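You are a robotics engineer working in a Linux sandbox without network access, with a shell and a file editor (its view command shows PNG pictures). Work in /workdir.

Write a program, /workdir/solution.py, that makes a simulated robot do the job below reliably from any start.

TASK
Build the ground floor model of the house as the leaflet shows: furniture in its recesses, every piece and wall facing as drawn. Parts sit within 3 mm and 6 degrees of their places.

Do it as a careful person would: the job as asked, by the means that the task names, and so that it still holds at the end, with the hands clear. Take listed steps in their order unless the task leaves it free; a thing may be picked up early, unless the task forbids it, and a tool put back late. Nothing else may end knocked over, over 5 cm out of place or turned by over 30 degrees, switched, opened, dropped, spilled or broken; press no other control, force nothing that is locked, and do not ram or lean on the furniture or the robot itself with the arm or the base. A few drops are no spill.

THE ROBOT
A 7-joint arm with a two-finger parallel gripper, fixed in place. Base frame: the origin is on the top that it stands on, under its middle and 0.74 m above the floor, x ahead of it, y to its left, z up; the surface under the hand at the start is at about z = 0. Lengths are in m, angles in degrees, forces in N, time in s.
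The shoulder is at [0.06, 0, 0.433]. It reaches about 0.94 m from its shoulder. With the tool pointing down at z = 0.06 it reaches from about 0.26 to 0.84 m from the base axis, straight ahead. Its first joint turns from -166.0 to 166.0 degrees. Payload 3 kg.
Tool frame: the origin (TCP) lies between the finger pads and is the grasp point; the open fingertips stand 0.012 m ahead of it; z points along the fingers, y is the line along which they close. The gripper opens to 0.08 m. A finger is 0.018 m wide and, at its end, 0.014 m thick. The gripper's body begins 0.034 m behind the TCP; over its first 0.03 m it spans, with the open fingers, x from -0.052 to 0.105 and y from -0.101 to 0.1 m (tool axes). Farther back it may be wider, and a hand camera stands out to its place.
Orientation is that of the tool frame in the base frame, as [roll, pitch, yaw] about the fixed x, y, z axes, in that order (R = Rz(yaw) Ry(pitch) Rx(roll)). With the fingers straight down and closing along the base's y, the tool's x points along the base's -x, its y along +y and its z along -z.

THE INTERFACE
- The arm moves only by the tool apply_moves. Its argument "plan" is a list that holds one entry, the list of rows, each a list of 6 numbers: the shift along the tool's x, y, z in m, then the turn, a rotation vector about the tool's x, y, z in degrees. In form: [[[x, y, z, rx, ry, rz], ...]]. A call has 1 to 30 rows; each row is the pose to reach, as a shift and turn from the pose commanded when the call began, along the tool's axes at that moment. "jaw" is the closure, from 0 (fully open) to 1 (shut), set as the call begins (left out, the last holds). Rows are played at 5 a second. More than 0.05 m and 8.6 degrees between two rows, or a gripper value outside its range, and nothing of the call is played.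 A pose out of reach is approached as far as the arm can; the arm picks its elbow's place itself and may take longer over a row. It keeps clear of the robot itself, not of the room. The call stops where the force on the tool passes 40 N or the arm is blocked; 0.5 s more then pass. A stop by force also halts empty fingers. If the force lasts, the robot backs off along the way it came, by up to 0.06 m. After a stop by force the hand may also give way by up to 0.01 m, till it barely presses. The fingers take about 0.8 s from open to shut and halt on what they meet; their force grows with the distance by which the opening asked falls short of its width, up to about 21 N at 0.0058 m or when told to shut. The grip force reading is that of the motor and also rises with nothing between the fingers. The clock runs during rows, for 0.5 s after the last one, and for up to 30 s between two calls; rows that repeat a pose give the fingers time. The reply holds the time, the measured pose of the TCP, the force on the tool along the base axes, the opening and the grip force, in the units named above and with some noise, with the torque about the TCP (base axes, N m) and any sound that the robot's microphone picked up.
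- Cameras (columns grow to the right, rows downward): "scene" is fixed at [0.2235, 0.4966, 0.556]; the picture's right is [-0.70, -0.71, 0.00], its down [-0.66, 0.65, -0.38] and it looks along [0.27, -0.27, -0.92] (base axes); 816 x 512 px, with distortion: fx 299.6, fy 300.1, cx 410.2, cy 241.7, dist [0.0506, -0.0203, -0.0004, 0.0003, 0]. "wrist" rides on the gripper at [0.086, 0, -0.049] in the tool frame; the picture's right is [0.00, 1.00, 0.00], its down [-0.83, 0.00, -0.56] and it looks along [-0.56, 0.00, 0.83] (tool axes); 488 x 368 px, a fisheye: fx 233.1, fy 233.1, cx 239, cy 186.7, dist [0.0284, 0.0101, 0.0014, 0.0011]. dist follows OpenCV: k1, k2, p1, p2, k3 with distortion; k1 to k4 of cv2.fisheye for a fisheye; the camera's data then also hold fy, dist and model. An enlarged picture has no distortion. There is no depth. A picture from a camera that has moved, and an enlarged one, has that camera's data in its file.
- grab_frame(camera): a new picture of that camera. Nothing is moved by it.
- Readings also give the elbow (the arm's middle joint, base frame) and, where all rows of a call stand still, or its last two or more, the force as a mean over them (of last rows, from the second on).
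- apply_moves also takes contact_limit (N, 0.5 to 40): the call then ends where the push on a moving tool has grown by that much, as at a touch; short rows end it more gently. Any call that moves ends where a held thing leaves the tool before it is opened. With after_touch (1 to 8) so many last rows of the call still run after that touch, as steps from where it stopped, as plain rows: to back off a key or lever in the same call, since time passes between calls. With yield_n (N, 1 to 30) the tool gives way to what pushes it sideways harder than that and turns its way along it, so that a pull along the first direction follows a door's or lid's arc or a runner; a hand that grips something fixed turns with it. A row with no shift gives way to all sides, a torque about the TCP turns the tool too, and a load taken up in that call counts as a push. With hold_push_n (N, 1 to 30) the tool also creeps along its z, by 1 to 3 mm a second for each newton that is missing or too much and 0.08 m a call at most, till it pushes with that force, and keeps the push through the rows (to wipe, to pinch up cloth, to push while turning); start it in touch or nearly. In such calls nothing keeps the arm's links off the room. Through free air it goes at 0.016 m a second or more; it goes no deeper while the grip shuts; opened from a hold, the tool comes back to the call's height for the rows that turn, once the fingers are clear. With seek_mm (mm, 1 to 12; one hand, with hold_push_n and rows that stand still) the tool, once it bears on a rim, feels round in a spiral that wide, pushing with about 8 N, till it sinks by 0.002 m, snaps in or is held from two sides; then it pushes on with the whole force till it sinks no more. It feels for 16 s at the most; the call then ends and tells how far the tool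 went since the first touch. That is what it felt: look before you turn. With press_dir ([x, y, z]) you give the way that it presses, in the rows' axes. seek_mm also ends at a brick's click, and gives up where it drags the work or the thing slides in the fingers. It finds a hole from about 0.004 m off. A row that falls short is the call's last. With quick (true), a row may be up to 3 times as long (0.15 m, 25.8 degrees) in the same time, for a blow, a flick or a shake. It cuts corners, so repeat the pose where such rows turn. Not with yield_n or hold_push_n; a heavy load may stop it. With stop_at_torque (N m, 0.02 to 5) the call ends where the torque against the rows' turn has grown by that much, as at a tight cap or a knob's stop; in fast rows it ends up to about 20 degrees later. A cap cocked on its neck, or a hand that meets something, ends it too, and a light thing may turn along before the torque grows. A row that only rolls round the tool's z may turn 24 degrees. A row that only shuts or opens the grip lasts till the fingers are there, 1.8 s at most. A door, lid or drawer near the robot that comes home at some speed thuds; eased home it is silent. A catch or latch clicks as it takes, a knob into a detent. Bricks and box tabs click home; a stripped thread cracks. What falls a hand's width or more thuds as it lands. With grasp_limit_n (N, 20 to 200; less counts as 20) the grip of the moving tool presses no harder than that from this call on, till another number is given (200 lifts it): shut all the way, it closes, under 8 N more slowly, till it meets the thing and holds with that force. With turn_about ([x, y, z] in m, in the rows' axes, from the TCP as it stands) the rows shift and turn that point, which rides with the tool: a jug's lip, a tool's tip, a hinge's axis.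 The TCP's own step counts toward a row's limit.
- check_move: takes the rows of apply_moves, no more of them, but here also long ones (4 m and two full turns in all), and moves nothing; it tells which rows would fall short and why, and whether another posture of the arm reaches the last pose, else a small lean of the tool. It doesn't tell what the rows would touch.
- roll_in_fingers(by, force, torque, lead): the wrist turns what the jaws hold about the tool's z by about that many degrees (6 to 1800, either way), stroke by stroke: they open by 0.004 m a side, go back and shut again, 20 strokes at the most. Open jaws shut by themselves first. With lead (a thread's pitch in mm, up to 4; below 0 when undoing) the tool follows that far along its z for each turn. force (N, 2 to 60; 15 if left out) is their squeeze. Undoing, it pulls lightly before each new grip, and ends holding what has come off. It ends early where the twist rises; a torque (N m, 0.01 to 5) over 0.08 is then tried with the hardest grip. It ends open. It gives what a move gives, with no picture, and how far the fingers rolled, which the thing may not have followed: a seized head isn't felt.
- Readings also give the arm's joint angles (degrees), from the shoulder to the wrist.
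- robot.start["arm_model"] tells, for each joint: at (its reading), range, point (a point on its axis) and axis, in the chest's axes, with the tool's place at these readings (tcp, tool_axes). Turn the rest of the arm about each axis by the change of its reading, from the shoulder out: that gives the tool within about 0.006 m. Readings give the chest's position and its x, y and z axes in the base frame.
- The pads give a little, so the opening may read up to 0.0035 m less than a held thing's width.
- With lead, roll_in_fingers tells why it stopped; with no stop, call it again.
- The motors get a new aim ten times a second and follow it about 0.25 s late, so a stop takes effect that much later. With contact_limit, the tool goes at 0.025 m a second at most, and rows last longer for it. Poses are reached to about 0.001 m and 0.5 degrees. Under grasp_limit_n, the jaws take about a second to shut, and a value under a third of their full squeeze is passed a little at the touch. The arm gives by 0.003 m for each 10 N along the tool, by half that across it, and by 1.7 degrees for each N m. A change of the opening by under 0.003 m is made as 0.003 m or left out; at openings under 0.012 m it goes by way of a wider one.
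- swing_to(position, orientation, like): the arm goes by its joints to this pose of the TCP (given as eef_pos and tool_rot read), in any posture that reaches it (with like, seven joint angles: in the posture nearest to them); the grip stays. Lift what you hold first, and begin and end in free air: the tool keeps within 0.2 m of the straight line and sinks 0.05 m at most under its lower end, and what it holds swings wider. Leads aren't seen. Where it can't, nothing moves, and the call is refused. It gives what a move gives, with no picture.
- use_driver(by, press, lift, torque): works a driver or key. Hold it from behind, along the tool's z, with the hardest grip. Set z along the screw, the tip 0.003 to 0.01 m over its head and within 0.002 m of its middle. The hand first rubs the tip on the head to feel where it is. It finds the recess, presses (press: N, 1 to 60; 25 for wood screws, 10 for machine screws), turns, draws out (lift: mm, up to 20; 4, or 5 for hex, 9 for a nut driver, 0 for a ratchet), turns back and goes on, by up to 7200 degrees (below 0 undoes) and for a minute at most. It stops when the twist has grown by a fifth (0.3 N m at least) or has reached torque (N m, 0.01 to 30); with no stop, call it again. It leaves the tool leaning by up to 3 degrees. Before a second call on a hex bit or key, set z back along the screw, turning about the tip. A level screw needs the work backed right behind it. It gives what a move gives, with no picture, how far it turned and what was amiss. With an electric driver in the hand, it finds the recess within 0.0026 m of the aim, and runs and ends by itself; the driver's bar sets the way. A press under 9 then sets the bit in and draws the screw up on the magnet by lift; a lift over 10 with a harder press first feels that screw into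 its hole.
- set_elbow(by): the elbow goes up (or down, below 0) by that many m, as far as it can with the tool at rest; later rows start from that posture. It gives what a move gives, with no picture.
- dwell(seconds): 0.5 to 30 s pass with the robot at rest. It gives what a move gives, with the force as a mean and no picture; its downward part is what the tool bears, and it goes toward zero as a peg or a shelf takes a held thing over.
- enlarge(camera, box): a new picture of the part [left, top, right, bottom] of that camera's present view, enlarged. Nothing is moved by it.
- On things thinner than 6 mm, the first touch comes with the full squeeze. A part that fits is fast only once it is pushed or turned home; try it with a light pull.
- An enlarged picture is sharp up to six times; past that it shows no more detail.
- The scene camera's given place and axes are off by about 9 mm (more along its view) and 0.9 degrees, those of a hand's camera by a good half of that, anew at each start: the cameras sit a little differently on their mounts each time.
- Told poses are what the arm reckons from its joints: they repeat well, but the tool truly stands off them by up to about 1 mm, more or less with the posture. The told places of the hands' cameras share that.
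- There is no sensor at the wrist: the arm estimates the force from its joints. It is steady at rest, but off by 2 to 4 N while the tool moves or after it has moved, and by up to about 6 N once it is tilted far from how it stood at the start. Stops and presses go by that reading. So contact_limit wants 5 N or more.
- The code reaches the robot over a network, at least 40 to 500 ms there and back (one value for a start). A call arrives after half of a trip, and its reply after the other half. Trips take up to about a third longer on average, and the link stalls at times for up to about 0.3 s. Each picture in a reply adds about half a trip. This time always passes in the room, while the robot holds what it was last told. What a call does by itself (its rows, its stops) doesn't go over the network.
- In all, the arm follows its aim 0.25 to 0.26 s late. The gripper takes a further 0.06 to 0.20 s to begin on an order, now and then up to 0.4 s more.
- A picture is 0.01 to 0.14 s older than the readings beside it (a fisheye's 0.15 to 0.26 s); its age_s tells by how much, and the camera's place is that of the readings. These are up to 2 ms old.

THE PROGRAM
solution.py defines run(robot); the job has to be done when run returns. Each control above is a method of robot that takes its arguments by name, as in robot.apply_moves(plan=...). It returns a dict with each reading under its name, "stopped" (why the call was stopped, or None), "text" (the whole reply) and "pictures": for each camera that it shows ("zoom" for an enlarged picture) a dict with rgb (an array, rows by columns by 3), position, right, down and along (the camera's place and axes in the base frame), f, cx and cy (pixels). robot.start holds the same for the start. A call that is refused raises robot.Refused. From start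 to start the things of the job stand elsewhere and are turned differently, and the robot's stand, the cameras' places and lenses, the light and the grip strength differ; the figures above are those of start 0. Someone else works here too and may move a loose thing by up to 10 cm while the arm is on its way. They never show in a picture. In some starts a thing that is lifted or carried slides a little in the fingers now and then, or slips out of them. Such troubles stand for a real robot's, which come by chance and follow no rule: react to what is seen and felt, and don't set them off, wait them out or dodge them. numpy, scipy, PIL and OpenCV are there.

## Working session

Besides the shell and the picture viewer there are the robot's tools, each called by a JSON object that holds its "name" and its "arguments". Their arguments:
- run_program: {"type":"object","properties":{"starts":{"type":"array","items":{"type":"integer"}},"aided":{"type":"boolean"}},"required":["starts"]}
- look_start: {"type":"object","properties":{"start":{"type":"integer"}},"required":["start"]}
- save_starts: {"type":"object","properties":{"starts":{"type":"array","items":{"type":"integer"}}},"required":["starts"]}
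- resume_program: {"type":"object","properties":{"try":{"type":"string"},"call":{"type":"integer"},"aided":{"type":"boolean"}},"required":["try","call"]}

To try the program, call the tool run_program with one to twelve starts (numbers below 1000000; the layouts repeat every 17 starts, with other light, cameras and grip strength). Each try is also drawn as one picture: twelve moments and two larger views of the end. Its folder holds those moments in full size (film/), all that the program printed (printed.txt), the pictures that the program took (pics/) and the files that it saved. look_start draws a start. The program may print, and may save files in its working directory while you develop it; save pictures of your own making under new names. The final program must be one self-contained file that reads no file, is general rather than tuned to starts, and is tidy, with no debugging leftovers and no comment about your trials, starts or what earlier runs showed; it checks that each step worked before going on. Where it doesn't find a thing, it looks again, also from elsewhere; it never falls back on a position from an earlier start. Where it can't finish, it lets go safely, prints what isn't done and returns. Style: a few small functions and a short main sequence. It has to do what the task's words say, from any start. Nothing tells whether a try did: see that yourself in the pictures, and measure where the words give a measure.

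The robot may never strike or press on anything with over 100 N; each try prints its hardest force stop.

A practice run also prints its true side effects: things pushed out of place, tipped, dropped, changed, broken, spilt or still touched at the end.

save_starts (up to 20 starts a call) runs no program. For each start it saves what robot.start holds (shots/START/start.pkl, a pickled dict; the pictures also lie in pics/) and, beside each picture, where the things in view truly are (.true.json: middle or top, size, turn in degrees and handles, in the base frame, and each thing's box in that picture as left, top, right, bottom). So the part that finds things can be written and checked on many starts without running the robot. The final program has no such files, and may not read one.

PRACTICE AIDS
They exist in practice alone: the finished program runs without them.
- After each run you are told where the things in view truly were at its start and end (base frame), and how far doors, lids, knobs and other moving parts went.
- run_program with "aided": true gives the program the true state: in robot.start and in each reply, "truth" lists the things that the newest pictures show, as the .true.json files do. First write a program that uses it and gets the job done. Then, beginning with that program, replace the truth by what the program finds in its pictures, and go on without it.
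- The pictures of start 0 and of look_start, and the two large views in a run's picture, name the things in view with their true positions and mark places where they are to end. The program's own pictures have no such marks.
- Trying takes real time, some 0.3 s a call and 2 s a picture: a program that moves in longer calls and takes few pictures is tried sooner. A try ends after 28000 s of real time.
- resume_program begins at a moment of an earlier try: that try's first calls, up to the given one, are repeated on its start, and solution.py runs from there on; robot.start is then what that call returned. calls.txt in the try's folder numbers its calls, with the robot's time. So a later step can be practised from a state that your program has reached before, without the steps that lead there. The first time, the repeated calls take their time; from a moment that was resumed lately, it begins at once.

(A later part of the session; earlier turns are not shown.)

```bash
cd /workdir && wc -l src/*.py && cat src/10_geometry.py src/20_things.py
```

```text
  228 src/10_geometry.py
  107 src/20_things.py
  216 src/30_vision.py
  106 src/40_arm.py
  114 src/50_bench.py
  194 src/60_finding.py
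  189 src/70_gripping.py
  184 src/80_placing.py
  136 src/90_main.py
 1474 total
"""Builds the ground floor of the house model.

Every thing is a set of coloured blocks whose edges are fitted to enlarged pictures of the hand camera.
Poses are 4 x 4 matrices in the base frame; a box is a pose whose axes are scaled to its half sizes.
"""
import collections
import functools
import itertools

import cv2
import numpy as np
from numpy.linalg import inv, norm
from scipy.optimize import least_squares
from scipy.spatial.transform import Rotation

MM = 1e-3
RANDOM = np.random.default_rng(0)


class Trouble(Exception):
    """A step did not work."""


# ---------------------------------------------------------------- geometry

def in_batches(size):
    """Makes a function work through the rows of its first argument batch by batch, which saves memory."""
    def batched(function):
        return lambda rows, *rest: np.concatenate([function(rows[i:i + size], *rest) for i in range(0, len(rows) or 1, size)])
    return batched


def frame(place=(0, 0, 0), turn=(0, 0, 0)):
    """Pose(s) from a place and a rotation vector in degrees."""
    place, turn = np.broadcast_arrays(np.asarray(place, float), np.asarray(turn, float))
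    T = np.tile(np.eye(4), place.shape[:-1] + (1, 1))
    T[..., :3, :3] = Rotation.from_rotvec(np.array(turn).reshape(-1, 3), degrees=True).as_matrix().reshape(turn.shape + (3,))
    T[..., :3, 3] = place
    return T


def turned(axis, degrees):
    return frame(turn=np.multiply.outer(degrees, np.eye(3)['xyz'.index(axis)]))


def raised(T, height):
    return frame((0, 0, height)) @ T


def turn_of(T):
    return Rotation.from_matrix(T[..., :3, :3]).as_rotvec(degrees=True)


def heading_of(T):
    return np.degrees(np.arctan2(T[1, 0], T[0, 0]))


def level(T):
    return frame(T[:3, 3], (0, 0, heading_of(T)))


def apply(T, points):
    return points @ np.swapaxes(T[..., :3, :3], -1, -2) + (T[:, None, :3, 3] if T.ndim > 2 else T[:3, 3])


def unit(v):
    return v / (norm(v, axis=-1, keepdims=True) + 1e-12)


def between(A, B, share):
    """The poses at these shares of the straight way from A to B."""
    step = inv(A) @ B
    return A @ frame(np.multiply.outer(share, step[:3, 3]), np.multiply.outer(share, turn_of(step)))


def combined(*groups):
    """All products of one pose from each group."""
    return functools.reduce(lambda A, B: (A[:, None] @ B).reshape(-1, 4, 4), [np.reshape(g, (-1, 4, 4)) for g in groups])


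def sphere(count):
    """Directions spread evenly all round."""
    z, turn = np.linspace(1, -1, count), np.arange(count) * np.pi * (3 - 5 ** 0.5)
    return np.c_[np.sqrt(1 - z * z)[:, None] * np.c_[np.cos(turn), np.sin(turn)], z]


def grid(*axes):
    return np.stack(np.meshgrid(*axes), -1).reshape(-1, len(axes))


def boxes(*spans):
    """Boxes from (x0, x1, y0, y1, z0, z1) in mm."""
    spans = np.reshape(spans, (-1, 3, 2)) * MM
    B = frame(spans.mean(2))
    B[:, :3, :3] *= np.diff(spans)[:, None, :, 0] / 2
    return B


def padded(blocks, margin):
    half = norm(blocks[:, :3], axis=1, keepdims=True)
    return blocks * (1 + margin / half * [1, 1, 1, 0])


@in_batches(100)
def clearance(movers, fixed, far=0.03):
    """For each row of moving boxes, a lower bound of its gap to the fixed boxes (separating axes)."""
    half = norm(fixed[:, :3, :3], axis=1)
    inside = np.einsum('fij,nkfi->nkfj', fixed[:, :3, :3] / half[:, None], movers[:, :, None, :3, 3] - fixed[:, :3, 3])
    rough = norm(np.maximum(abs(inside) - half, 0), axis=3) - norm(movers[..., :3, :3], axis=(2, 3))[..., None]
    n, k, f = np.nonzero(rough < far)
    A, B = np.swapaxes(movers[n, k], 1, 2)[..., :3], np.swapaxes(fixed[f], 1, 2)[..., :3]
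    crossed = np.cross(A[:, :3, None], B[:, None, :3]).reshape(-1, 9, 3) + 1e-11
    axes = np.concatenate([A[:, :3], B[:, :3], crossed], 1)
    axes /= norm(axes, axis=2, keepdims=True)
    spans = abs(axes @ np.swapaxes(np.concatenate([A[:, 3:] - B[:, 3:], A[:, :3], B[:, :3]], 1), 1, 2))
    gaps = np.full(len(movers), far)
    np.minimum.at(gaps, n, (spans[..., 0] - spans[..., 1:].sum(2)).max(1))
    return gaps


@in_batches(500)
def hidden(points, eye, blocks):
    """Which points lie behind these boxes, seen from the eye."""
    back = inv(blocks)
    start = back[:, :3, :3] @ eye + back[:, :3, 3]
    pace = 1 / (back[:, :3, :3] @ (points - eye).T + 1e-9)
    middle, half = -start[..., None] * pace, abs(pace)
    enter, leave = (middle - half).max(1), (middle + half).min(1)
    return ((enter < leave - 1e-6) & (leave > 0) & (enter < 1 - 0.4 * MM / norm(points - eye, axis=1))).any(0)


def carve(box, hole):
    """What is left of a span (3 x 2) without the hole, as spans."""
    box, rest = box.copy(), []
    if (np.minimum(box[:, 1], hole[:, 1]) <= np.maximum(box[:, 0], hole[:, 0])).any():
        return [box]
    for axis in (2, 1, 0):
        for side, sign in ((0, 1), (1, -1)):
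            if sign * box[axis, side] < sign * hole[axis, side]:
                rest.append(box.copy())
                rest[-1][axis, 1 - side] = box[axis, side] = hole[axis, side]
    return rest


class Shape:
    """Blocks (colour, x0, x1, y0, y1, z0, z1) in mm; a later one replaces earlier ones, and no colour cuts a hole.

    Edges and faces are sampled about every `step` mm. `rounding` is the radius of the edges above the plinth.
    """

    def __init__(self, step, *blocks, rounding=0.0):
        self.blocks, solids = blocks, []
        for number, (colour, *span) in enumerate(blocks, 1):
            span = np.reshape(span, (3, 2)).astype(float)
            solids = [(n, s) for n, old in solids for s in carve(old, span)] + [(number, span)] * bool(colour)
        self.numbers = np.array([n for n, _ in solids])
        self.boxes = boxes(*[s for _, s in solids])
        self.low, self.high = np.array([s for _, s in solids]).transpose(2, 0, 1) * MM
        low, high = self.low.min(0), self.high.max(0)
        self.size, self.middle, self.hull = high - low, (high + low) / 2, boxes(np.c_[low, high] / MM)
        self.corners = np.array([[a[0], b[1], c[2]] for pair in zip(self.low, self.high)
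                                 for a, b, c in itertools.product(pair, repeat=3)])
        cuts = [np.unique(np.r_[self.low[:, a], self.high[:, a]]) for a in range(3)]
        counts = np.ceil(self.size / step / MM).astype(int)
        runs = [np.linspace(low[a], high[a], 2 * counts[a] + 1)[1::2] + 0.03 * MM for a in range(3)]
        self.paints = np.array([-1] + [list(PAINT).index(colour or 'base') for colour, *_ in blocks])
        self.edges, self.along, inward, seams = map(np.concatenate, zip(*[self.edges_along(a, cuts, runs) for a in range(3)]))
        self.faces, self.normals, self.tints = map(np.concatenate, zip(*[self.faces_across(a, cuts, runs) for a in range(3)]))
        self.step, self.inward = step * MM, inward * rounding * MM * (self.edges[:, 2:] > 3.5 * MM)
        self.faint = seams & (rounding < 1)

    def gap(self, A, B):
        """How far its corners move between two poses."""
        return norm(apply(A @ self.hull[0], CUBE) - apply(B @ self.hull[0], CUBE), axis=-1).max(-1)

    def block_at(self, points):
        return (((points[:, None] > self.low) & (points[:, None] < self.high)).all(2) * self.numbers).max(1)

    def edges_along(self, axis, cuts, runs):
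        """Points on creases and seams, their direction, at outer creases the way into the block, and which are
        mere seams between blocks of one paint."""
        P = grid(*[runs[a] if a == axis else cuts[a] for a in range(3)])
        around = np.roll([[0, 1, 1], [0, 1, -1], [0, -1, -1], [0, -1, 1]], axis, 1)
        ring = np.array([self.block_at(P + 1e-6 * way) for way in around])
        filled = (ring > 0).sum(0)
        real = (filled % 2 == 1) | (filled == 2) & (ring.sum(0) != 2 * ring.max(0))
        inward = ((ring > 0) & (filled == 1)).T @ around.astype(float)
        seam = (self.paints[ring] == self.paints[ring].max(0)).sum(0) == 2
        return P[real], np.tile(np.eye(3)[axis], (real.sum(), 1)), inward[real], (seam & (filled == 2))[real]

    def faces_across(self, axis, cuts, runs):
        """Points on the faces, their normals and their paints."""
        P = grid(*[cuts[a] if a == axis else runs[a] for a in range(3)])
        under, over = (self.block_at(P + sign * 1e-6 * np.eye(3)[axis]) for sign in (-1, 1))
        real = (under > 0) != (over > 0)
        return P[real], np.outer(np.sign(under - over), np.eye(3)[axis])[real], self.paints[(under + over)[real]]

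    def outline(self, eye):
        """The edge points where they show from the eye (a rounded edge lies inside the sharp one), and which are crisp."""
        across = unit(np.cross(self.along, self.edges - eye))
        depth = across * self.inward
        grazed = abs(depth.sum(1)) > abs(depth).sum(1) - 1e-9
        radius = abs(self.inward).max(1, keepdims=True)
        out = np.where(grazed[:, None], -np.sign(depth.sum(1))[:, None] * across, -unit(self.inward))
        return self.edges + self.inward + radius * out, (grazed | (radius[:, 0] < MM)) & ~self.faint

    def sketches(self):
        """For each of the WAYS of looking at it: points on edges along x, y and z, on faces, and 1 mm farther along
        those edges; and the paints of the face points."""
        points, tints, rarity = [], [], np.bincount(self.tints)[self.tints] ** -0.6
        for way in WAYS:
            eye = self.middle + 0.35 * way
            edges = [RANDOM.permutation(np.flatnonzero(self.along[:, axis] * ~self.faint))[:150] for axis in range(3)]
            edges = np.concatenate([np.resize(some[~hidden(self.edges[some], eye, self.boxes)], FACES) for some in edges])
            faces = np.argsort(-(self.normals @ way - 0.1) * rarity / RANDOM.exponential(size=len(rarity)))[:120]
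            faces = np.resize(faces[~hidden(self.faces[faces], eye, self.boxes)], FACES)
            outline = self.outline(eye)[0][edges]
            points.append(np.r_[outline, self.faces[faces], outline + self.along[edges] * MM])
            tints.append(self.tints[faces])
        return np.float32(points), np.array(tints)


WAYS, EDGES, FACES = sphere(300), 72, 24
CUBE = grid([-1, 1], [-1, 1], [-1, 1])
RESTS = frame(turn=[[0, 0, 0], [90, 0, 0], [-90, 0, 0], [0, 90, 0], [0, -90, 0], [180, 0, 0]])


# ---------------------------------------------------------------- the kit, as the leaflet shows it

def both(colour, x0, x1, *rest):
    return (colour, x0, x1, *rest), (colour, -x1, -x0, *rest)


def hollow(x, y, length, width, z0, z1):
    return None, x - length / 2, x + length / 2, y - width / 2, y + width / 2, z0, z1


def wall(colour, length, height, slots, *openings):
    """Long walls are notched from above, cross walls slotted from below."""
    span = (34.5, 63) if height == 63 else (0, 29)
    return Shape(3, (colour, -length / 2, length / 2, -3, 3, 0, height), *[hollow(x, 0, 7.2, 6, *span) for x in slots],
                 *[(None, x0, x1, -3, 3, z0, z1) for x0, x1, z0, z1 in openings])


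def board(*holders):
    blocks = [('board', -120, 120, -125, 125, 0, 8)]
    for x, y, length, width in holders:
        blocks += [('board', *hollow(x, y, length + 10, width + 10, 8, 17)[1:]), hollow(x, y, length, width, 8, 17)]
    return Shape(6, *blocks)


@functools.cache
def rack(name, walls):
    """A board with these walls in their holders, as plain slabs."""
    slabs = [(c, x0, x1, y + y0, y + y1, 8, 8 + z1) for part, y in RACKS[name].items() if part in walls
             for c, x0, x1, y0, y1, _, z1 in SHAPES[part].blocks[:1]]
    return Shape(6, *SHAPES[name].blocks, *slabs)


@functools.cache
def house(walls):
    """The base with these walls in it. The slots of the cross walls are left out, as the long walls fill them."""
    blocks = list(SHAPES['base'].blocks)
    for name in walls:
        for colour, *span in SHAPES[name].blocks:
            if name in RACKS['long board'] or span[1] - span[0] > 10:
                corners = apply(PLACES[name] @ boxes(span)[0], CUBE) / MM
                blocks.append((colour, *np.c_[corners.min(0), corners.max(0)].round(3).ravel()))
    return Shape(3, *blocks)


# Log brightness, log red/green and log green/blue, each against those of the base's wood.
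PAINT = {'base': (0, 0, 0), 'board': (0.1, -0.07, -0.05), 'paper': (0.3, -0.15, -0.23), 'beige': (-0.23, -0.04, -0.09),
         'teak': (-0.5, 0.27, 0.17), 'rug': (-0.85, 0.13, -0.42), 'pane': (-0.25, -0.12, -0.17), 'cream': (-0.22, -0.04, -0.08),
         'steel': (-0.3, -0.12, -0.26), 'grey': (-0.44, -0.14, -0.27), 'yellow': (-0.05, -0.04, 0.31),
         'white': (0.1, -0.12, -0.21), 'red': (-0.45, 0.38, -0.07), 'green': (-0.4, -0.33, 0.02),
         'purple': (-0.6, 0.11, -0.45), 'blue': (-0.4, -0.33, -0.45)}
# Scales a difference of tones by how much light and shade change it.
SHADE = np.float32([[1.8, 0, 0], [4.5, 9, 0], [1.5, -3.5, 6]])
SHAPES = {
    'base': Shape(3, ('base', -122, 122, -95, 95, 0, 18), *[hollow(0, y, 228, 7.2, 11, 18) for y in (76.1, -8, -76.1)],
                  hollow(66.1, 53.1, 49.6, 29.6, 14, 18), hollow(18.1, 58.1, 21.6, 19.6, 14, 18),
                  hollow(-48, 33.2, 63.6, 39.6, 14, 18), hollow(79, -42, 27.6, 55.6, 14, 18),
                  hollow(-48, -58, 69.6, 21.6, 14, 18)),
    'sofa': Shape(1.5, ('beige', -24, 24, -14, 14, 0, 3), ('beige', -18, 18, -14, 6, 3, 15.7), ('beige', -24, 24, 6, 14, 3, 32.2),
                  *both('beige', 18, 24, -14, 6, 3, 24), rounding=2),
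    'table': Shape(1.5, ('rug', -31, 31, -19, 19, 0, 3), ('teak', -28, 28, -15, 15, 24.5, 29.2),
                   *both('teak', 21.8, 25.2, 9.4, 12.6, 3, 24.5), *both('teak', 21.8, 25.2, -12.6, -9.4, 3, 24.5)),
    'cabinet': Shape(1.5, ('teak', -10, 10, -9, 9, 0, 3.1), ('teak', -7.9, 7.9, -6.4, 6.4, 3.1, 57.4),
                     ('pane', -5.6, 5.6, -6.4, -6.3, 7, 28.7), ('pane', -5.6, 5.6, -6.4, -6.3, 32.3, 53.9)),
    'kitchen': Shape(1.5, ('cream', -34, 34, -10, 10, 0, 3), ('cream', -34, 34, -10, 9, 3, 29.7), ('teak', -34, 34, -10, 10, 29.7, 32.7),
                     ('steel', -6, 18, -6.5, 6.5, 32.6, 32.7), ('steel', -33.9, -13, 8.9, 9, 3.3, 29.7)),
    'staircase': Shape(1.5, ('grey', -13, 13, -27, 27, 0, 3),
                       *[('grey', -13, 13, 9 * k - 27, 9 * k - 18, 3, 11.1 + 8.1 * k) for k in range(6)], rounding=0.5),
    'lounge wall': wall('yellow', 226, 63, (-100, 100), (46, 86, 37, 56)),
    'spine wall': wall('white', 226, 63, (-100, 20, 100), (34, 58, 7, 54)),
    'front door wall': wall('red', 226, 63, (-100, 20, 100), (-76, -24, 37, 56), (36, 60, 7, 54)),
    'kitchen wall': wall('green', 94, 56, (-34, 34), (-12, 12, 0, 45)),
    'patio door wall': wall('purple', 178, 56, (-76, -8, 76), (12, 56.5, 0, 45)),
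    'gable wall': wall('blue', 178, 56, (-76, -8, 76), (22, 46, 30, 47)),
    'long board': board(*[(0, y, 228, 7.6) for y in (5, 55, 105)]),
    'cross board': board((0, 5, 96, 7.6), (0, 55, 180, 7.6), (0, 105, 180, 7.6), (-78, -77, 21.6, 19.6)),
    'leaflet': Shape(8, ('paper', -210, 210, 0, 2, 0, 297)),
}
RACKS = {'long board': {'front door wall': 5, 'spine wall': 55, 'lounge wall': 105},
         'cross board': {'kitchen wall': 5, 'patio door wall': 55, 'gable wall': 105}}
PLACES = {name: frame(np.multiply(place, MM), (0, 0, yaw)) for name, place, yaw in (
    ('sofa', (65.8, 53.1, 14), 0), ('table', (-47.9, 33.1, 14), 0), ('cabinet', (18, 58.1, 14), 0),
    ('kitchen', (-47.8, -58, 14), 0), ('staircase', (79, -42.1, 14), 0),
    ('lounge wall', (0, 76.1, 11), 0), ('spine wall', (0, -8, 11), 0), ('front door wall', (0, -76.1, 11), 0),
    ('kitchen wall', (20, -42, 18), 90), ('patio door wall', (-100, 0, 18), 90), ('gable wall', (100, 0, 18), 90))}
SYMMETRIC = 'table', 'kitchen wall'
# A part that could be taken for a bit of another comes after it.
SEARCH_ORDER = *RACKS['long board'], *RACKS['cross board'], 'table', 'staircase', 'sofa', 'kitchen', 'cabinet'

CAMERA = frame((0.086, 0, -0.049), (0, -34.15, 0)) @ turned('z', 90)
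SHOULDER = np.array([0.06, 0, 0.433])
TABLE_TOP = boxes((-1500, 1500, -1500, 1500, -100, -0.7))
# The robot's plate with its foot, the robot's own column, and the pole beside it.
STAND = boxes((-210, 146, -135, 216, 67, 101), (-125, 125, -125, 125, 0, 67), (-100, 135, -95, 95, 100, 130),
              (-70, 130, -75, 75, 130, 245), (100, 156, -45, 45, 100, 170), (-5, 125, -65, 65, 245, 540), (-196, -130, 132, 198, 100, 900))
# The leaflet's prop and the wall of the room, seen from the leaflet's foot, and how far the table reaches in front of it.
BEHIND_LEAFLET, ROOM_WALL, TABLE_DEPTH = boxes((-215, 215, -3, 130, 0, 300)), boxes((-1500, 1500, 190, 400, 0, 1500)), 0.54
HAND = ((-22, 22, -102, 102, -50, -34), (-27, 27, -102, 102, -80, -50), (-32, 32, -104, 106, -155, -80),
        (-52, -25, -18, 18, -83, -44), (74, 113, -15, 15, -87, -45), (30, 85, -7, 7, -103, -68), (-45, 45, -45, 45, -290, -112))


def fingers(opening, margin=0):
    """Spans of the two fingers, which flare out toward the hand."""
    y = opening / MM / 2
    return [(-w - margin, w + margin, *sorted((side * (y + a - margin), side * (y + b))), z0, z1 + margin) for side in (1, -1)
            for w, a, b, z0, z1 in ((9, 0, 14, -8, 12), (10, 4, 20, -17, -8), (11, 4, 27, -36, -17))]
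```

```bash
cd /workdir && cat src/30_vision.py src/40_arm.py
```

```text
# ---------------------------------------------------------------- seeing

class View:
    """A picture as log brightness and two log colour ratios, with the camera's pose and the hand in it."""

    def __init__(self, picture, lens, opening):
        self.told = frame(picture['position'])
        self.told[:3, :3] = Rotation.from_matrix(np.c_[picture['right'], picture['down'], picture['along']]).as_matrix()
        self.lens, self.f, self.centre = lens, picture['f'], np.array([picture['cx'], picture['cy']]) - 0.4
        self.size = np.array(picture['rgb'].shape[1::-1])
        self.hand = self.told @ inv(CAMERA) @ boxes(HAND[0], *fingers(opening, 0.6))
        r, g, b = np.log(cv2.GaussianBlur(picture['rgb'].astype('f4'), (0, 0), 0.8) + 12).transpose(2, 0, 1)
        self.tone = np.dstack([(r + g + b) / 3, r - g, g - b])

    @property
    def pose(self):
        return self.told @ self.lens.mount

    @property
    def eye(self):
        return self.pose[:3, 3]

    def pixels(self, points):
        Y = apply(inv(self.pose), points)
        return Y[..., :2] / np.maximum(Y[..., 2:], MM) * self.f + self.centre

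    def sees(self, points, blocks=boxes()):
        u = self.pixels(points)
        seen = ((u > 3) & (u < self.size - 4)).all(1)
        seen[seen] = ~hidden(points[seen], self.eye, np.concatenate([self.hand, blocks]))
        return seen

    def tones(self, u):
        return cv2.remap(self.tone, u.astype('f4').reshape(len(u), -1, 2), None, cv2.INTER_LINEAR,
                         borderMode=cv2.BORDER_REPLICATE).reshape(*u.shape[:-1], 3)

    def edges(self, shape, T, blocks):
        """The shape's edge points that are in view, their directions and how far they can be trusted."""
        points, crisp = shape.outline(apply(inv(T), self.eye))
        seen = self.sees(apply(T, shape.edges), np.concatenate([T @ shape.boxes, blocks]))
        return apply(T, points[seen]), shape.along[seen] @ T[:3, :3].T, np.where(crisp[seen], 1, 0.3)

    def offsets(self, points, along, reach):
        """For edge points: the normal in the picture, how many pixels off the nearest edge is, and how clear."""
        u = self.pixels(points)
        tangent = unit(self.pixels(points + along * MM) - u)
        normal, k = tangent[:, ::-1] * [1, -1], np.arange(-int(reach) - 2, int(reach) + 3)
        strip = self.tones(u[:, None, None] + k[:, None, None] * normal[:, None, None]
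                           + np.arange(-3, 4, 1.5)[:, None] * tangent[:, None, None]).mean(2)
        slope = norm(strip[:, 2:] - strip[:, :-2], axis=2)
        left, mid, right = slope[:, :-2], slope[:, 1:-1], slope[:, 2:]
        peak = (mid >= left) & (mid > right)
        best = (peak * mid / (mid + 0.06) * np.exp(-1.5 * (k[2:-2] / reach) ** 2)).argmax(1)
        left, mid, right, peak = (a[np.arange(len(u)), best] for a in (left, mid, right, peak))
        offset = k[2:-2][best] + peak * (left - right) / np.minimum(2 * (left + right) - 4 * mid, -1e-6)
        return normal, offset, peak * mid ** 2 / (mid ** 2 + 0.04 ** 2)

    def clues(self, known):
        """Maps (0 to 255) of how clear an edge runs in each of eight directions, then of how like each paint the picture is.

        The edges of known things (shapes and poses) are left out; a mask tells what they cover.
        """
        dx, dy = (cv2.Sobel(self.tone, -1, *order, scale=1 / 8) for order in ((1, 0), (0, 1)))
        double = (dy * dy - dx * dx).sum(2), -2 * (dx * dy).sum(2)
        power, turn = np.hypot(*double), np.arctan2(double[1], double[0])
        clear = power / (power + 0.025 ** 2)
        blocks = np.concatenate([STAND] + [T @ shape.boxes for shape, T in known])
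        for shape, T in known:
            points, along, _ = self.edges(shape, T, blocks)
            ends = np.stack([self.pixels(points + sign * shape.step * along / 2) for sign in (-1, 1)], 1)
            cv2.polylines(clear, ends.round().astype(np.int32), False, 0, 4)
        lines = [clear * np.maximum(np.cos(turn - k * np.pi / 4), 0) ** 2 for k in range(8)]
        tone = (self.tone - np.float32(self.lens.cast)) @ SHADE
        paints = [np.exp(-((tone - np.float32(paint) @ SHADE) ** 2).sum(2)) for paint in PAINT.values()]
        u = grid(*[np.linspace(1.5, n - 2.5, 120) for n in self.size])
        rays = np.c_[(u - self.centre) / self.f, np.ones(len(u))] @ self.pose[:3, :3].T
        floor = self.eye + rays * (self.eye[2] - 0.025) / np.maximum(-rays[:, 2:], 0.01)
        covered = hidden(floor, self.eye, np.concatenate([self.hand, blocks[blocks[:, 2, 3] + abs(blocks[:, 2, :3]).sum(1) > 0.025]]))
        covered = cv2.resize(cv2.dilate(np.uint8(covered).reshape(120, 120), None), self.size.tolist()) > 0
        return np.uint8([255 * layer + 0.5 for layer in lines + paints]), covered

    def likeness(self, shape, poses, clues, slack):
        """For each pose and each quarter of its sketch: how well that agrees with the clues, and how much of it is in view."""
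        result, (clues, covered) = np.zeros((2, 4, len(poses))), clues
        C = np.float32(inv(self.pose) @ poses)
        middle = C[:, :3, :3] @ shape.middle + C[:, :3, 3]
        rim = self.size / 2 / self.f * middle[:, 2:] + norm(shape.size) / 4
        near = np.flatnonzero((abs(middle[:, :2] - (self.size / 2 - self.centre) / self.f * middle[:, 2:]) < rim).all(1) & (middle[:, 2] > 0.05))
        if not len(near):
            return result
        radius = slack * self.f / np.median(middle[near, 2])
        width, clues = 2 * int(radius * 0.7) + 1, clues / np.float32(255)
        lines = np.array([cv2.blur(cv2.dilate(m, np.ones((width, width))), (width, width)) for m in clues[:8]])
        maps = np.r_[lines - 0.7 * lines.mean(0), clues[8:]]
        maps[:, covered] = np.nan
        points, tints = shape.sketches
        for batch in np.array_split(near, len(near) // 2000 + 1):
            way = (np.einsum('nij,ni->nj', C[batch, :3, :3], -middle[batch]) @ WAYS.T).argmax(1)
            Y = C[batch, :3, :3] @ points[way].transpose(0, 2, 1) + C[batch, :3, 3:]
            u = Y[:, :2] * (self.f / np.maximum(Y[:, 2:], 0.01)) + np.float32(self.centre[:, None] + 0.5)
            u, run = u[..., :-EDGES], u[..., -EDGES:] - u[..., :EDGES]
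            layer = np.c_[(np.arctan2(run[:, 1], run[:, 0]) * (8 / np.pi) + 16.5).astype(int) % 8, tints[way] + 8]
            x, y = u.astype(int).transpose(1, 0, 2)
            value = maps.take((layer * self.size[1] + y) * self.size[0] + x, mode='clip')
            inside = (x >= 0) & (y >= 0) & (x < self.size[0]) & (y < self.size[1]) & ~np.isnan(value)
            result[..., batch] = [a.reshape(len(a), 4, -1).mean(2).T for a in (np.where(inside, value, 0), inside)]
        return result


def distinct(shape, poses, scores, count, gap):
    """The best poses, of which no two are within the gap of each other, and not all at one place."""
    order = np.argsort(-scores)[:6000]
    corners, merit, kept = apply(poses[order] @ shape.hull[0], CUBE[[0, 3, 5]]), scores[order], []
    while merit.any() and len(kept) < count:
        kept.append(merit.argmax())
        away = corners - corners[kept[-1]]
        merit = merit * (norm(away, axis=2).max(1) > gap) * np.where(norm(away.mean(1), axis=1) < 0.04, 1 - 1.5 / count, 1)
    return poses[order[kept]], scores[order[kept]]


def search(shape, poses, views, known, spread, settle=lambda poses: poses, count=60):
    """The poses that look most like the pictures, best first, and their scores.

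    They are sought within about `spread` (mm along, degrees about the base axes) of the given ones.
    """
    clues, spread = [view.clues(known) for view in views], np.array(spread, float)
    while True:
        poses, slack = settle(poses), spread[0] * MM
        agreement, share = np.sum([view.likeness(shape, poses, c, slack) for view, c in zip(views, clues)], 0)
        parts = np.maximum(agreement / (share + 0.4), 0) + [[0.03], [0.03], [0.03], [0.1]]
        poses, scores = distinct(shape, poses, parts[:3].prod(0) ** (1 / 3) * parts[3] ** 0.7, count, max(3 * slack, 6 * MM))
        if slack < 1.5 * MM:
            return poses, scores
        spread, count = spread * 0.65, max(8, count * 2 // 3)
        nudge = RANDOM.normal(size=(120, len(poses), 6)) * spread * (np.arange(120) > 0)[:, None, None]
        middles = poses[:, :3, :3] @ shape.middle + poses[:, :3, 3]
        poses = (frame(middles + nudge[..., :3] * MM, nudge[..., 3:]) @ frame(-middles) @ poses).reshape(-1, 4, 4)


def fit(shape, T, views, blocks=boxes(), reaches=(10, 7, 5, 3, 2, 2), give=(20, 20, 20, 20, 20, 20)):
    """Moves the shape till its edges lie on those of the pictures.

    `give` is how far it is likely to be off, in mm along and in degrees about its own axes.
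    Returns the pose and the share of its edges that were found.
    """
    stiffness, total = 1 / (np.multiply(give, [MM] * 3 + [np.radians(1)] * 3)) ** 2, np.zeros(6)
    for reach in reaches:
        rows, centred = [np.zeros((0, 9))], T @ frame(shape.middle)
        for view in views:
            points, along, trust = view.edges(shape, T, blocks)
            if len(points):
                normal, offset, weight = view.offsets(points, along, reach)
                Y = apply(inv(view.pose), points)
                pull = np.c_[normal, -(normal * Y[:, :2]).sum(1) / Y[:, 2]] * view.f / Y[:, 2:] @ view.pose[:3, :3].T @ T[:3, :3]
                rows.append(np.c_[pull, np.cross(apply(inv(centred), points), pull), offset, weight * trust, trust])
        rows = np.vstack(rows)
        J, offset, weight, step = rows[:, :6], rows[:, 6], rows[:, 7], np.zeros(6)
        for _ in range(4):
            W = 0.2 * weight / (1 + ((offset - J @ step) / (0.3 * reach)) ** 2)
            step = np.linalg.solve(J.T * W @ J + np.diag(stiffness), J.T * W @ offset - stiffness * total)
        total += step
        T = centred @ frame(step[:3], np.degrees(step[3:])) @ frame(-shape.middle)
    return T, (weight * np.exp(-(offset - J @ step) ** 2 / 2)).sum() / (rows[:, 8].sum() + 10)


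def best_fit(shape, guesses, *how):
    return max((fit(shape, T, *how) for T in guesses), key=lambda found: found[1], default=(None, 0))


def evidence(shape, T, views, blocks):
    """How well the pictures bear out this pose, 0 to 1: by edges in all three directions, and by smooth faces of the
    right paint. A paint with little area counts for more; what is hidden counts a little against it."""
    faces, normals, likes, tints = apply(T, shape.faces), shape.normals @ T[:3, :3].T, [[]], [np.zeros(0, int)]
    found, due = np.zeros(3), np.full(3, 3.0)
    for view in views:
        points, along, trust = view.edges(shape, T, blocks)
        due += 0.08 * ((~hidden(apply(T, shape.edges), view.eye, T @ shape.boxes)).sum() - len(points))
        if len(points):
            _, offset, weight = view.offsets(points, along, 2)
            axis = abs(along @ T[:3, :3]).argmax(1)
            found += np.bincount(axis, trust * weight * np.exp(-offset ** 2 / 2), 3)
            due += np.bincount(axis, trust, 3)
        seen = (normals * unit(view.eye - faces)).sum(1) > 0.2
        seen[seen] = view.sees(faces[seen], np.concatenate([blocks, T @ shape.boxes]))
        if seen.any():
            tints.append(shape.tints[seen])
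            tones = view.tones(view.pixels(faces[seen, None]) + 1.5 * CUBE[::2, :2])
            off = tones.mean(1) - view.lens.cast - np.array([*PAINT.values()])[tints[-1]]
            likes.append(np.exp(-0.6 * ((off @ SHADE) ** 2).sum(1)) / (1 + tones[..., 0].var(1) / 0.04 ** 2))
    tints = np.concatenate(tints)
    weights = np.bincount(tints)[tints] ** -0.6
    edges = np.exp(np.average(np.log(found / due + 0.01), weights=due ** 0.5))
    return edges * (np.concatenate(likes) @ weights / (weights.sum() + 1e-9)) ** 0.7


class Lens:
    """How the hand camera differs from what is told: its seat on the mount, and its colour cast."""

    def __init__(self):
        self.mount, self.cast = np.eye(4), np.array([4.85, 0.21, 0.31])

    def calibrate(self, views, poses):
        """Finds the mount that makes these sightings of the base agree; returns the base's pose and the misfit."""
        told = np.array([view.told for view in views])
        seen = inv(told @ self.mount) @ poses
        flat = raised(level(poses[0]), -poses[0][2, 3])

        def misfit(x):
            off = inv(flat @ frame(x[6:9] * MM, x[9:])) @ told @ frame(x[:3] * MM, x[3:6]) @ seen
            return np.r_[(np.c_[off[:, :3, 3] / MM, turn_of(off)] / [0.5, 0.5, 0.7, 0.25, 0.25, 0.1]).ravel(),
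                         x / [4, 4, 9, 0.5, 0.5, 0.5, 50, 50, 0.7, 0.1, 0.1, 10]]
        x = least_squares(misfit, np.zeros(12), loss='soft_l1', f_scale=2).x
        self.mount = frame(x[:3] * MM, x[3:6])
        return flat @ frame(x[6:9] * MM, x[9:]), np.sqrt(np.mean(misfit(x) ** 2))


# ---------------------------------------------------------------- the arm

def reading(reply):
    T = frame(reply['eef_pos'])
    T[:3, :3] = Rotation.from_euler('xyz', reply['tool_rot'], degrees=True).as_matrix()
    return T


class Arm:
    """Kinematics, clearance and moves. `pose` is the tool's pose, `load` the boxes of what it holds."""

    def __init__(self, robot):
        model = robot.start['arm_model']
        self.robot, self.rest, self.trim, self.lens = robot, reading(robot.start), np.eye(4), Lens()
        self.at, (self.least, self.most) = np.array(model['at']), np.array(model['range']).T
        self.points, self.axes = np.add(model['point'], robot.start['chest position']), unit(np.array(model['axis']))
        self.note(robot.start)

    def note(self, reply):
        self.reply, self.pose, self.joints = reply, reading(reply) @ self.trim, np.array(reply['joint angles'])
        self.opening = reply['grip_width']

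    def links(self, joints):
        """Tool poses and the points and axes of the joints, for rows of joint angles."""
        T, points, axes = np.tile(np.eye(4), (len(joints), 1, 1)), [], []
        for point, axis, angle in zip(self.points, self.axes, (joints - self.at).T):
            points.append(T[:, :3, :3] @ point + T[:, :3, 3])
            axes.append(T[:, :3, :3] @ axis)
            T = T @ frame(point, np.outer(angle, axis)) @ frame(-point)
        return T @ self.rest, np.stack(points, 1), np.stack(axes, 1)

    def solve(self, goals, seed=None):
        """Joint angles for these tool poses, elbow up, and how many degrees they keep from their limits."""
        if seed is None:
            seed = np.tile([0.0, 20, 0, 110, 0, 50, 0], (len(goals), 1))
            seed[:, 0] = np.degrees(np.arctan2(*(goals[:, :2, 3] - 0.2 * goals[:, :2, 2] - SHOULDER[:2]).T[::-1]))
            seed[:, 6] = (turn_of(inv(self.links(seed)[0]) @ goals)[:, 2] + 225) % 360 - 225
        joints = np.array(np.broadcast_to(seed, (len(goals), 7)))
        for round_ in range(24):
            T, points, axes = self.links(joints)
            miss = np.c_[goals[:, :3, 3] - T[:, :3, 3], 0.3 * np.radians(turn_of(goals @ inv(T)))]
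            J = np.concatenate([np.cross(axes, T[:, None, :3, 3] - points), 0.3 * axes], 2)
            wish = np.radians(joints * [0, 0, -0.3, 0, 0, 0, 0]) * (round_ < 16)
            push = np.linalg.solve(np.swapaxes(J, 1, 2) @ J + 2e-4 * np.eye(6), (miss - np.einsum('nj,njk->nk', wish, J))[..., None])
            step = np.degrees(wish + (J @ push)[..., 0])
            joints += step / np.maximum(1, abs(step).max(1, keepdims=True) / 25)
            joints[:, :6] = np.clip(joints[:, :6], self.least[:6], self.most[:6])
        spare = np.minimum(joints - self.least, self.most - joints) - [0, 0, 0, 24, 0, 0, 0] * (joints < 90)
        return joints, np.where(norm(miss, axis=1) < 0.5 * MM, spare.min(1), -99)

    def limbs(self, joints):
        """Boxes round the wrist and the forearm."""
        _, points, axes = self.links(joints)
        forearm = points[:, 4] - points[:, 3]
        B = np.stack([frame(points[:, 5]), frame(points[:, 4] - forearm * 0.6)], 1)
        B[:, 0, :3, :3] = np.stack([0.056 * axes[:, 6], 0.1 * axes[:, 5], 0.056 * np.cross(axes[:, 5], axes[:, 6])], 2)
        B[:, 1, :3, :3] = np.stack([0.4 * forearm, 0.08 * axes[:, 3], 0.07 * unit(np.cross(forearm, axes[:, 3]))], 2)
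        return B

    def move(self, goals, step=0.04, **options):
        """Takes the tool through these poses in rows of `step`; tells whether it got there unstopped."""
        path = [self.pose]
        for goal in np.reshape(goals, (-1, 4, 4)):
            way = inv(path[-1]) @ goal
            count = int(max(norm(way[:3, 3]) / step, norm(turn_of(way)) / min(8, 400 * step))) + 1
            path += list(between(path[-1], goal, np.arange(1, count + 1) / count))
        path += path[-1:] * 3
        for first in range(0, len(path) - 1, 30):
            rows = inv(path[first]) @ np.array(path[first + 1:first + 31])
            self.note(self.robot.apply_moves(plan=[np.c_[rows[:, :3, 3], turn_of(rows)].tolist()], **options))
            if self.reply['stopped'] or 'stopped in row' in self.reply['text']:
                if 'left the tool' in self.reply['text']:
                    self.grip(0)
                return False
        return norm(self.pose[:3, 3] - path[-1][:3, 3]) < 0.005

    def grip(self, opening):
        jaw = float(np.clip(1 - opening / 0.08, 0, 1))
        self.note(self.robot.apply_moves(plan=[[[0.0] * 6] * 6], jaw=jaw))

    def settle_elbow(self, joints):
        """The arm picks its own posture on the way; brings it back to the planned one."""
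        if abs(self.joints - joints).max() > 12:
            try:
                self.note(self.robot.swing_to(position=self.reply['eef_pos'], orientation=self.reply['tool_rot'],
                                              like=joints.tolist()))
                self.note(self.robot.dwell(seconds=0.5))
            except self.robot.Refused:
                pass

    def picture(self, points):
        """An enlarged picture of the hand camera that takes in these points."""
        wrist = self.robot.start['pictures']['wrist']
        Y = apply(inv(self.pose @ CAMERA @ self.lens.mount), points)
        angle = np.arctan2(norm(Y[:, :2], axis=1), Y[:, 2])[:, None]
        u = unit(Y[:, :2]) * angle * (1 + wrist['dist'][0] * angle ** 2) * wrist['f'] + [wrist['cx'], wrist['cy']]
        size = np.array(wrist['rgb'].shape[1::-1])
        low = np.clip(u.min(0), 0, size - 60)
        high = np.clip(u.max(0), low + 60, size)
        zoom = self.robot.enlarge(camera='wrist', box=[int(v) for v in (*low, *high)])['pictures']['zoom']
        view = View(zoom, self.lens, self.opening)
        self.pose = view.told @ inv(CAMERA)
        self.trim = inv(reading(self.reply)) @ self.pose
        return view
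```

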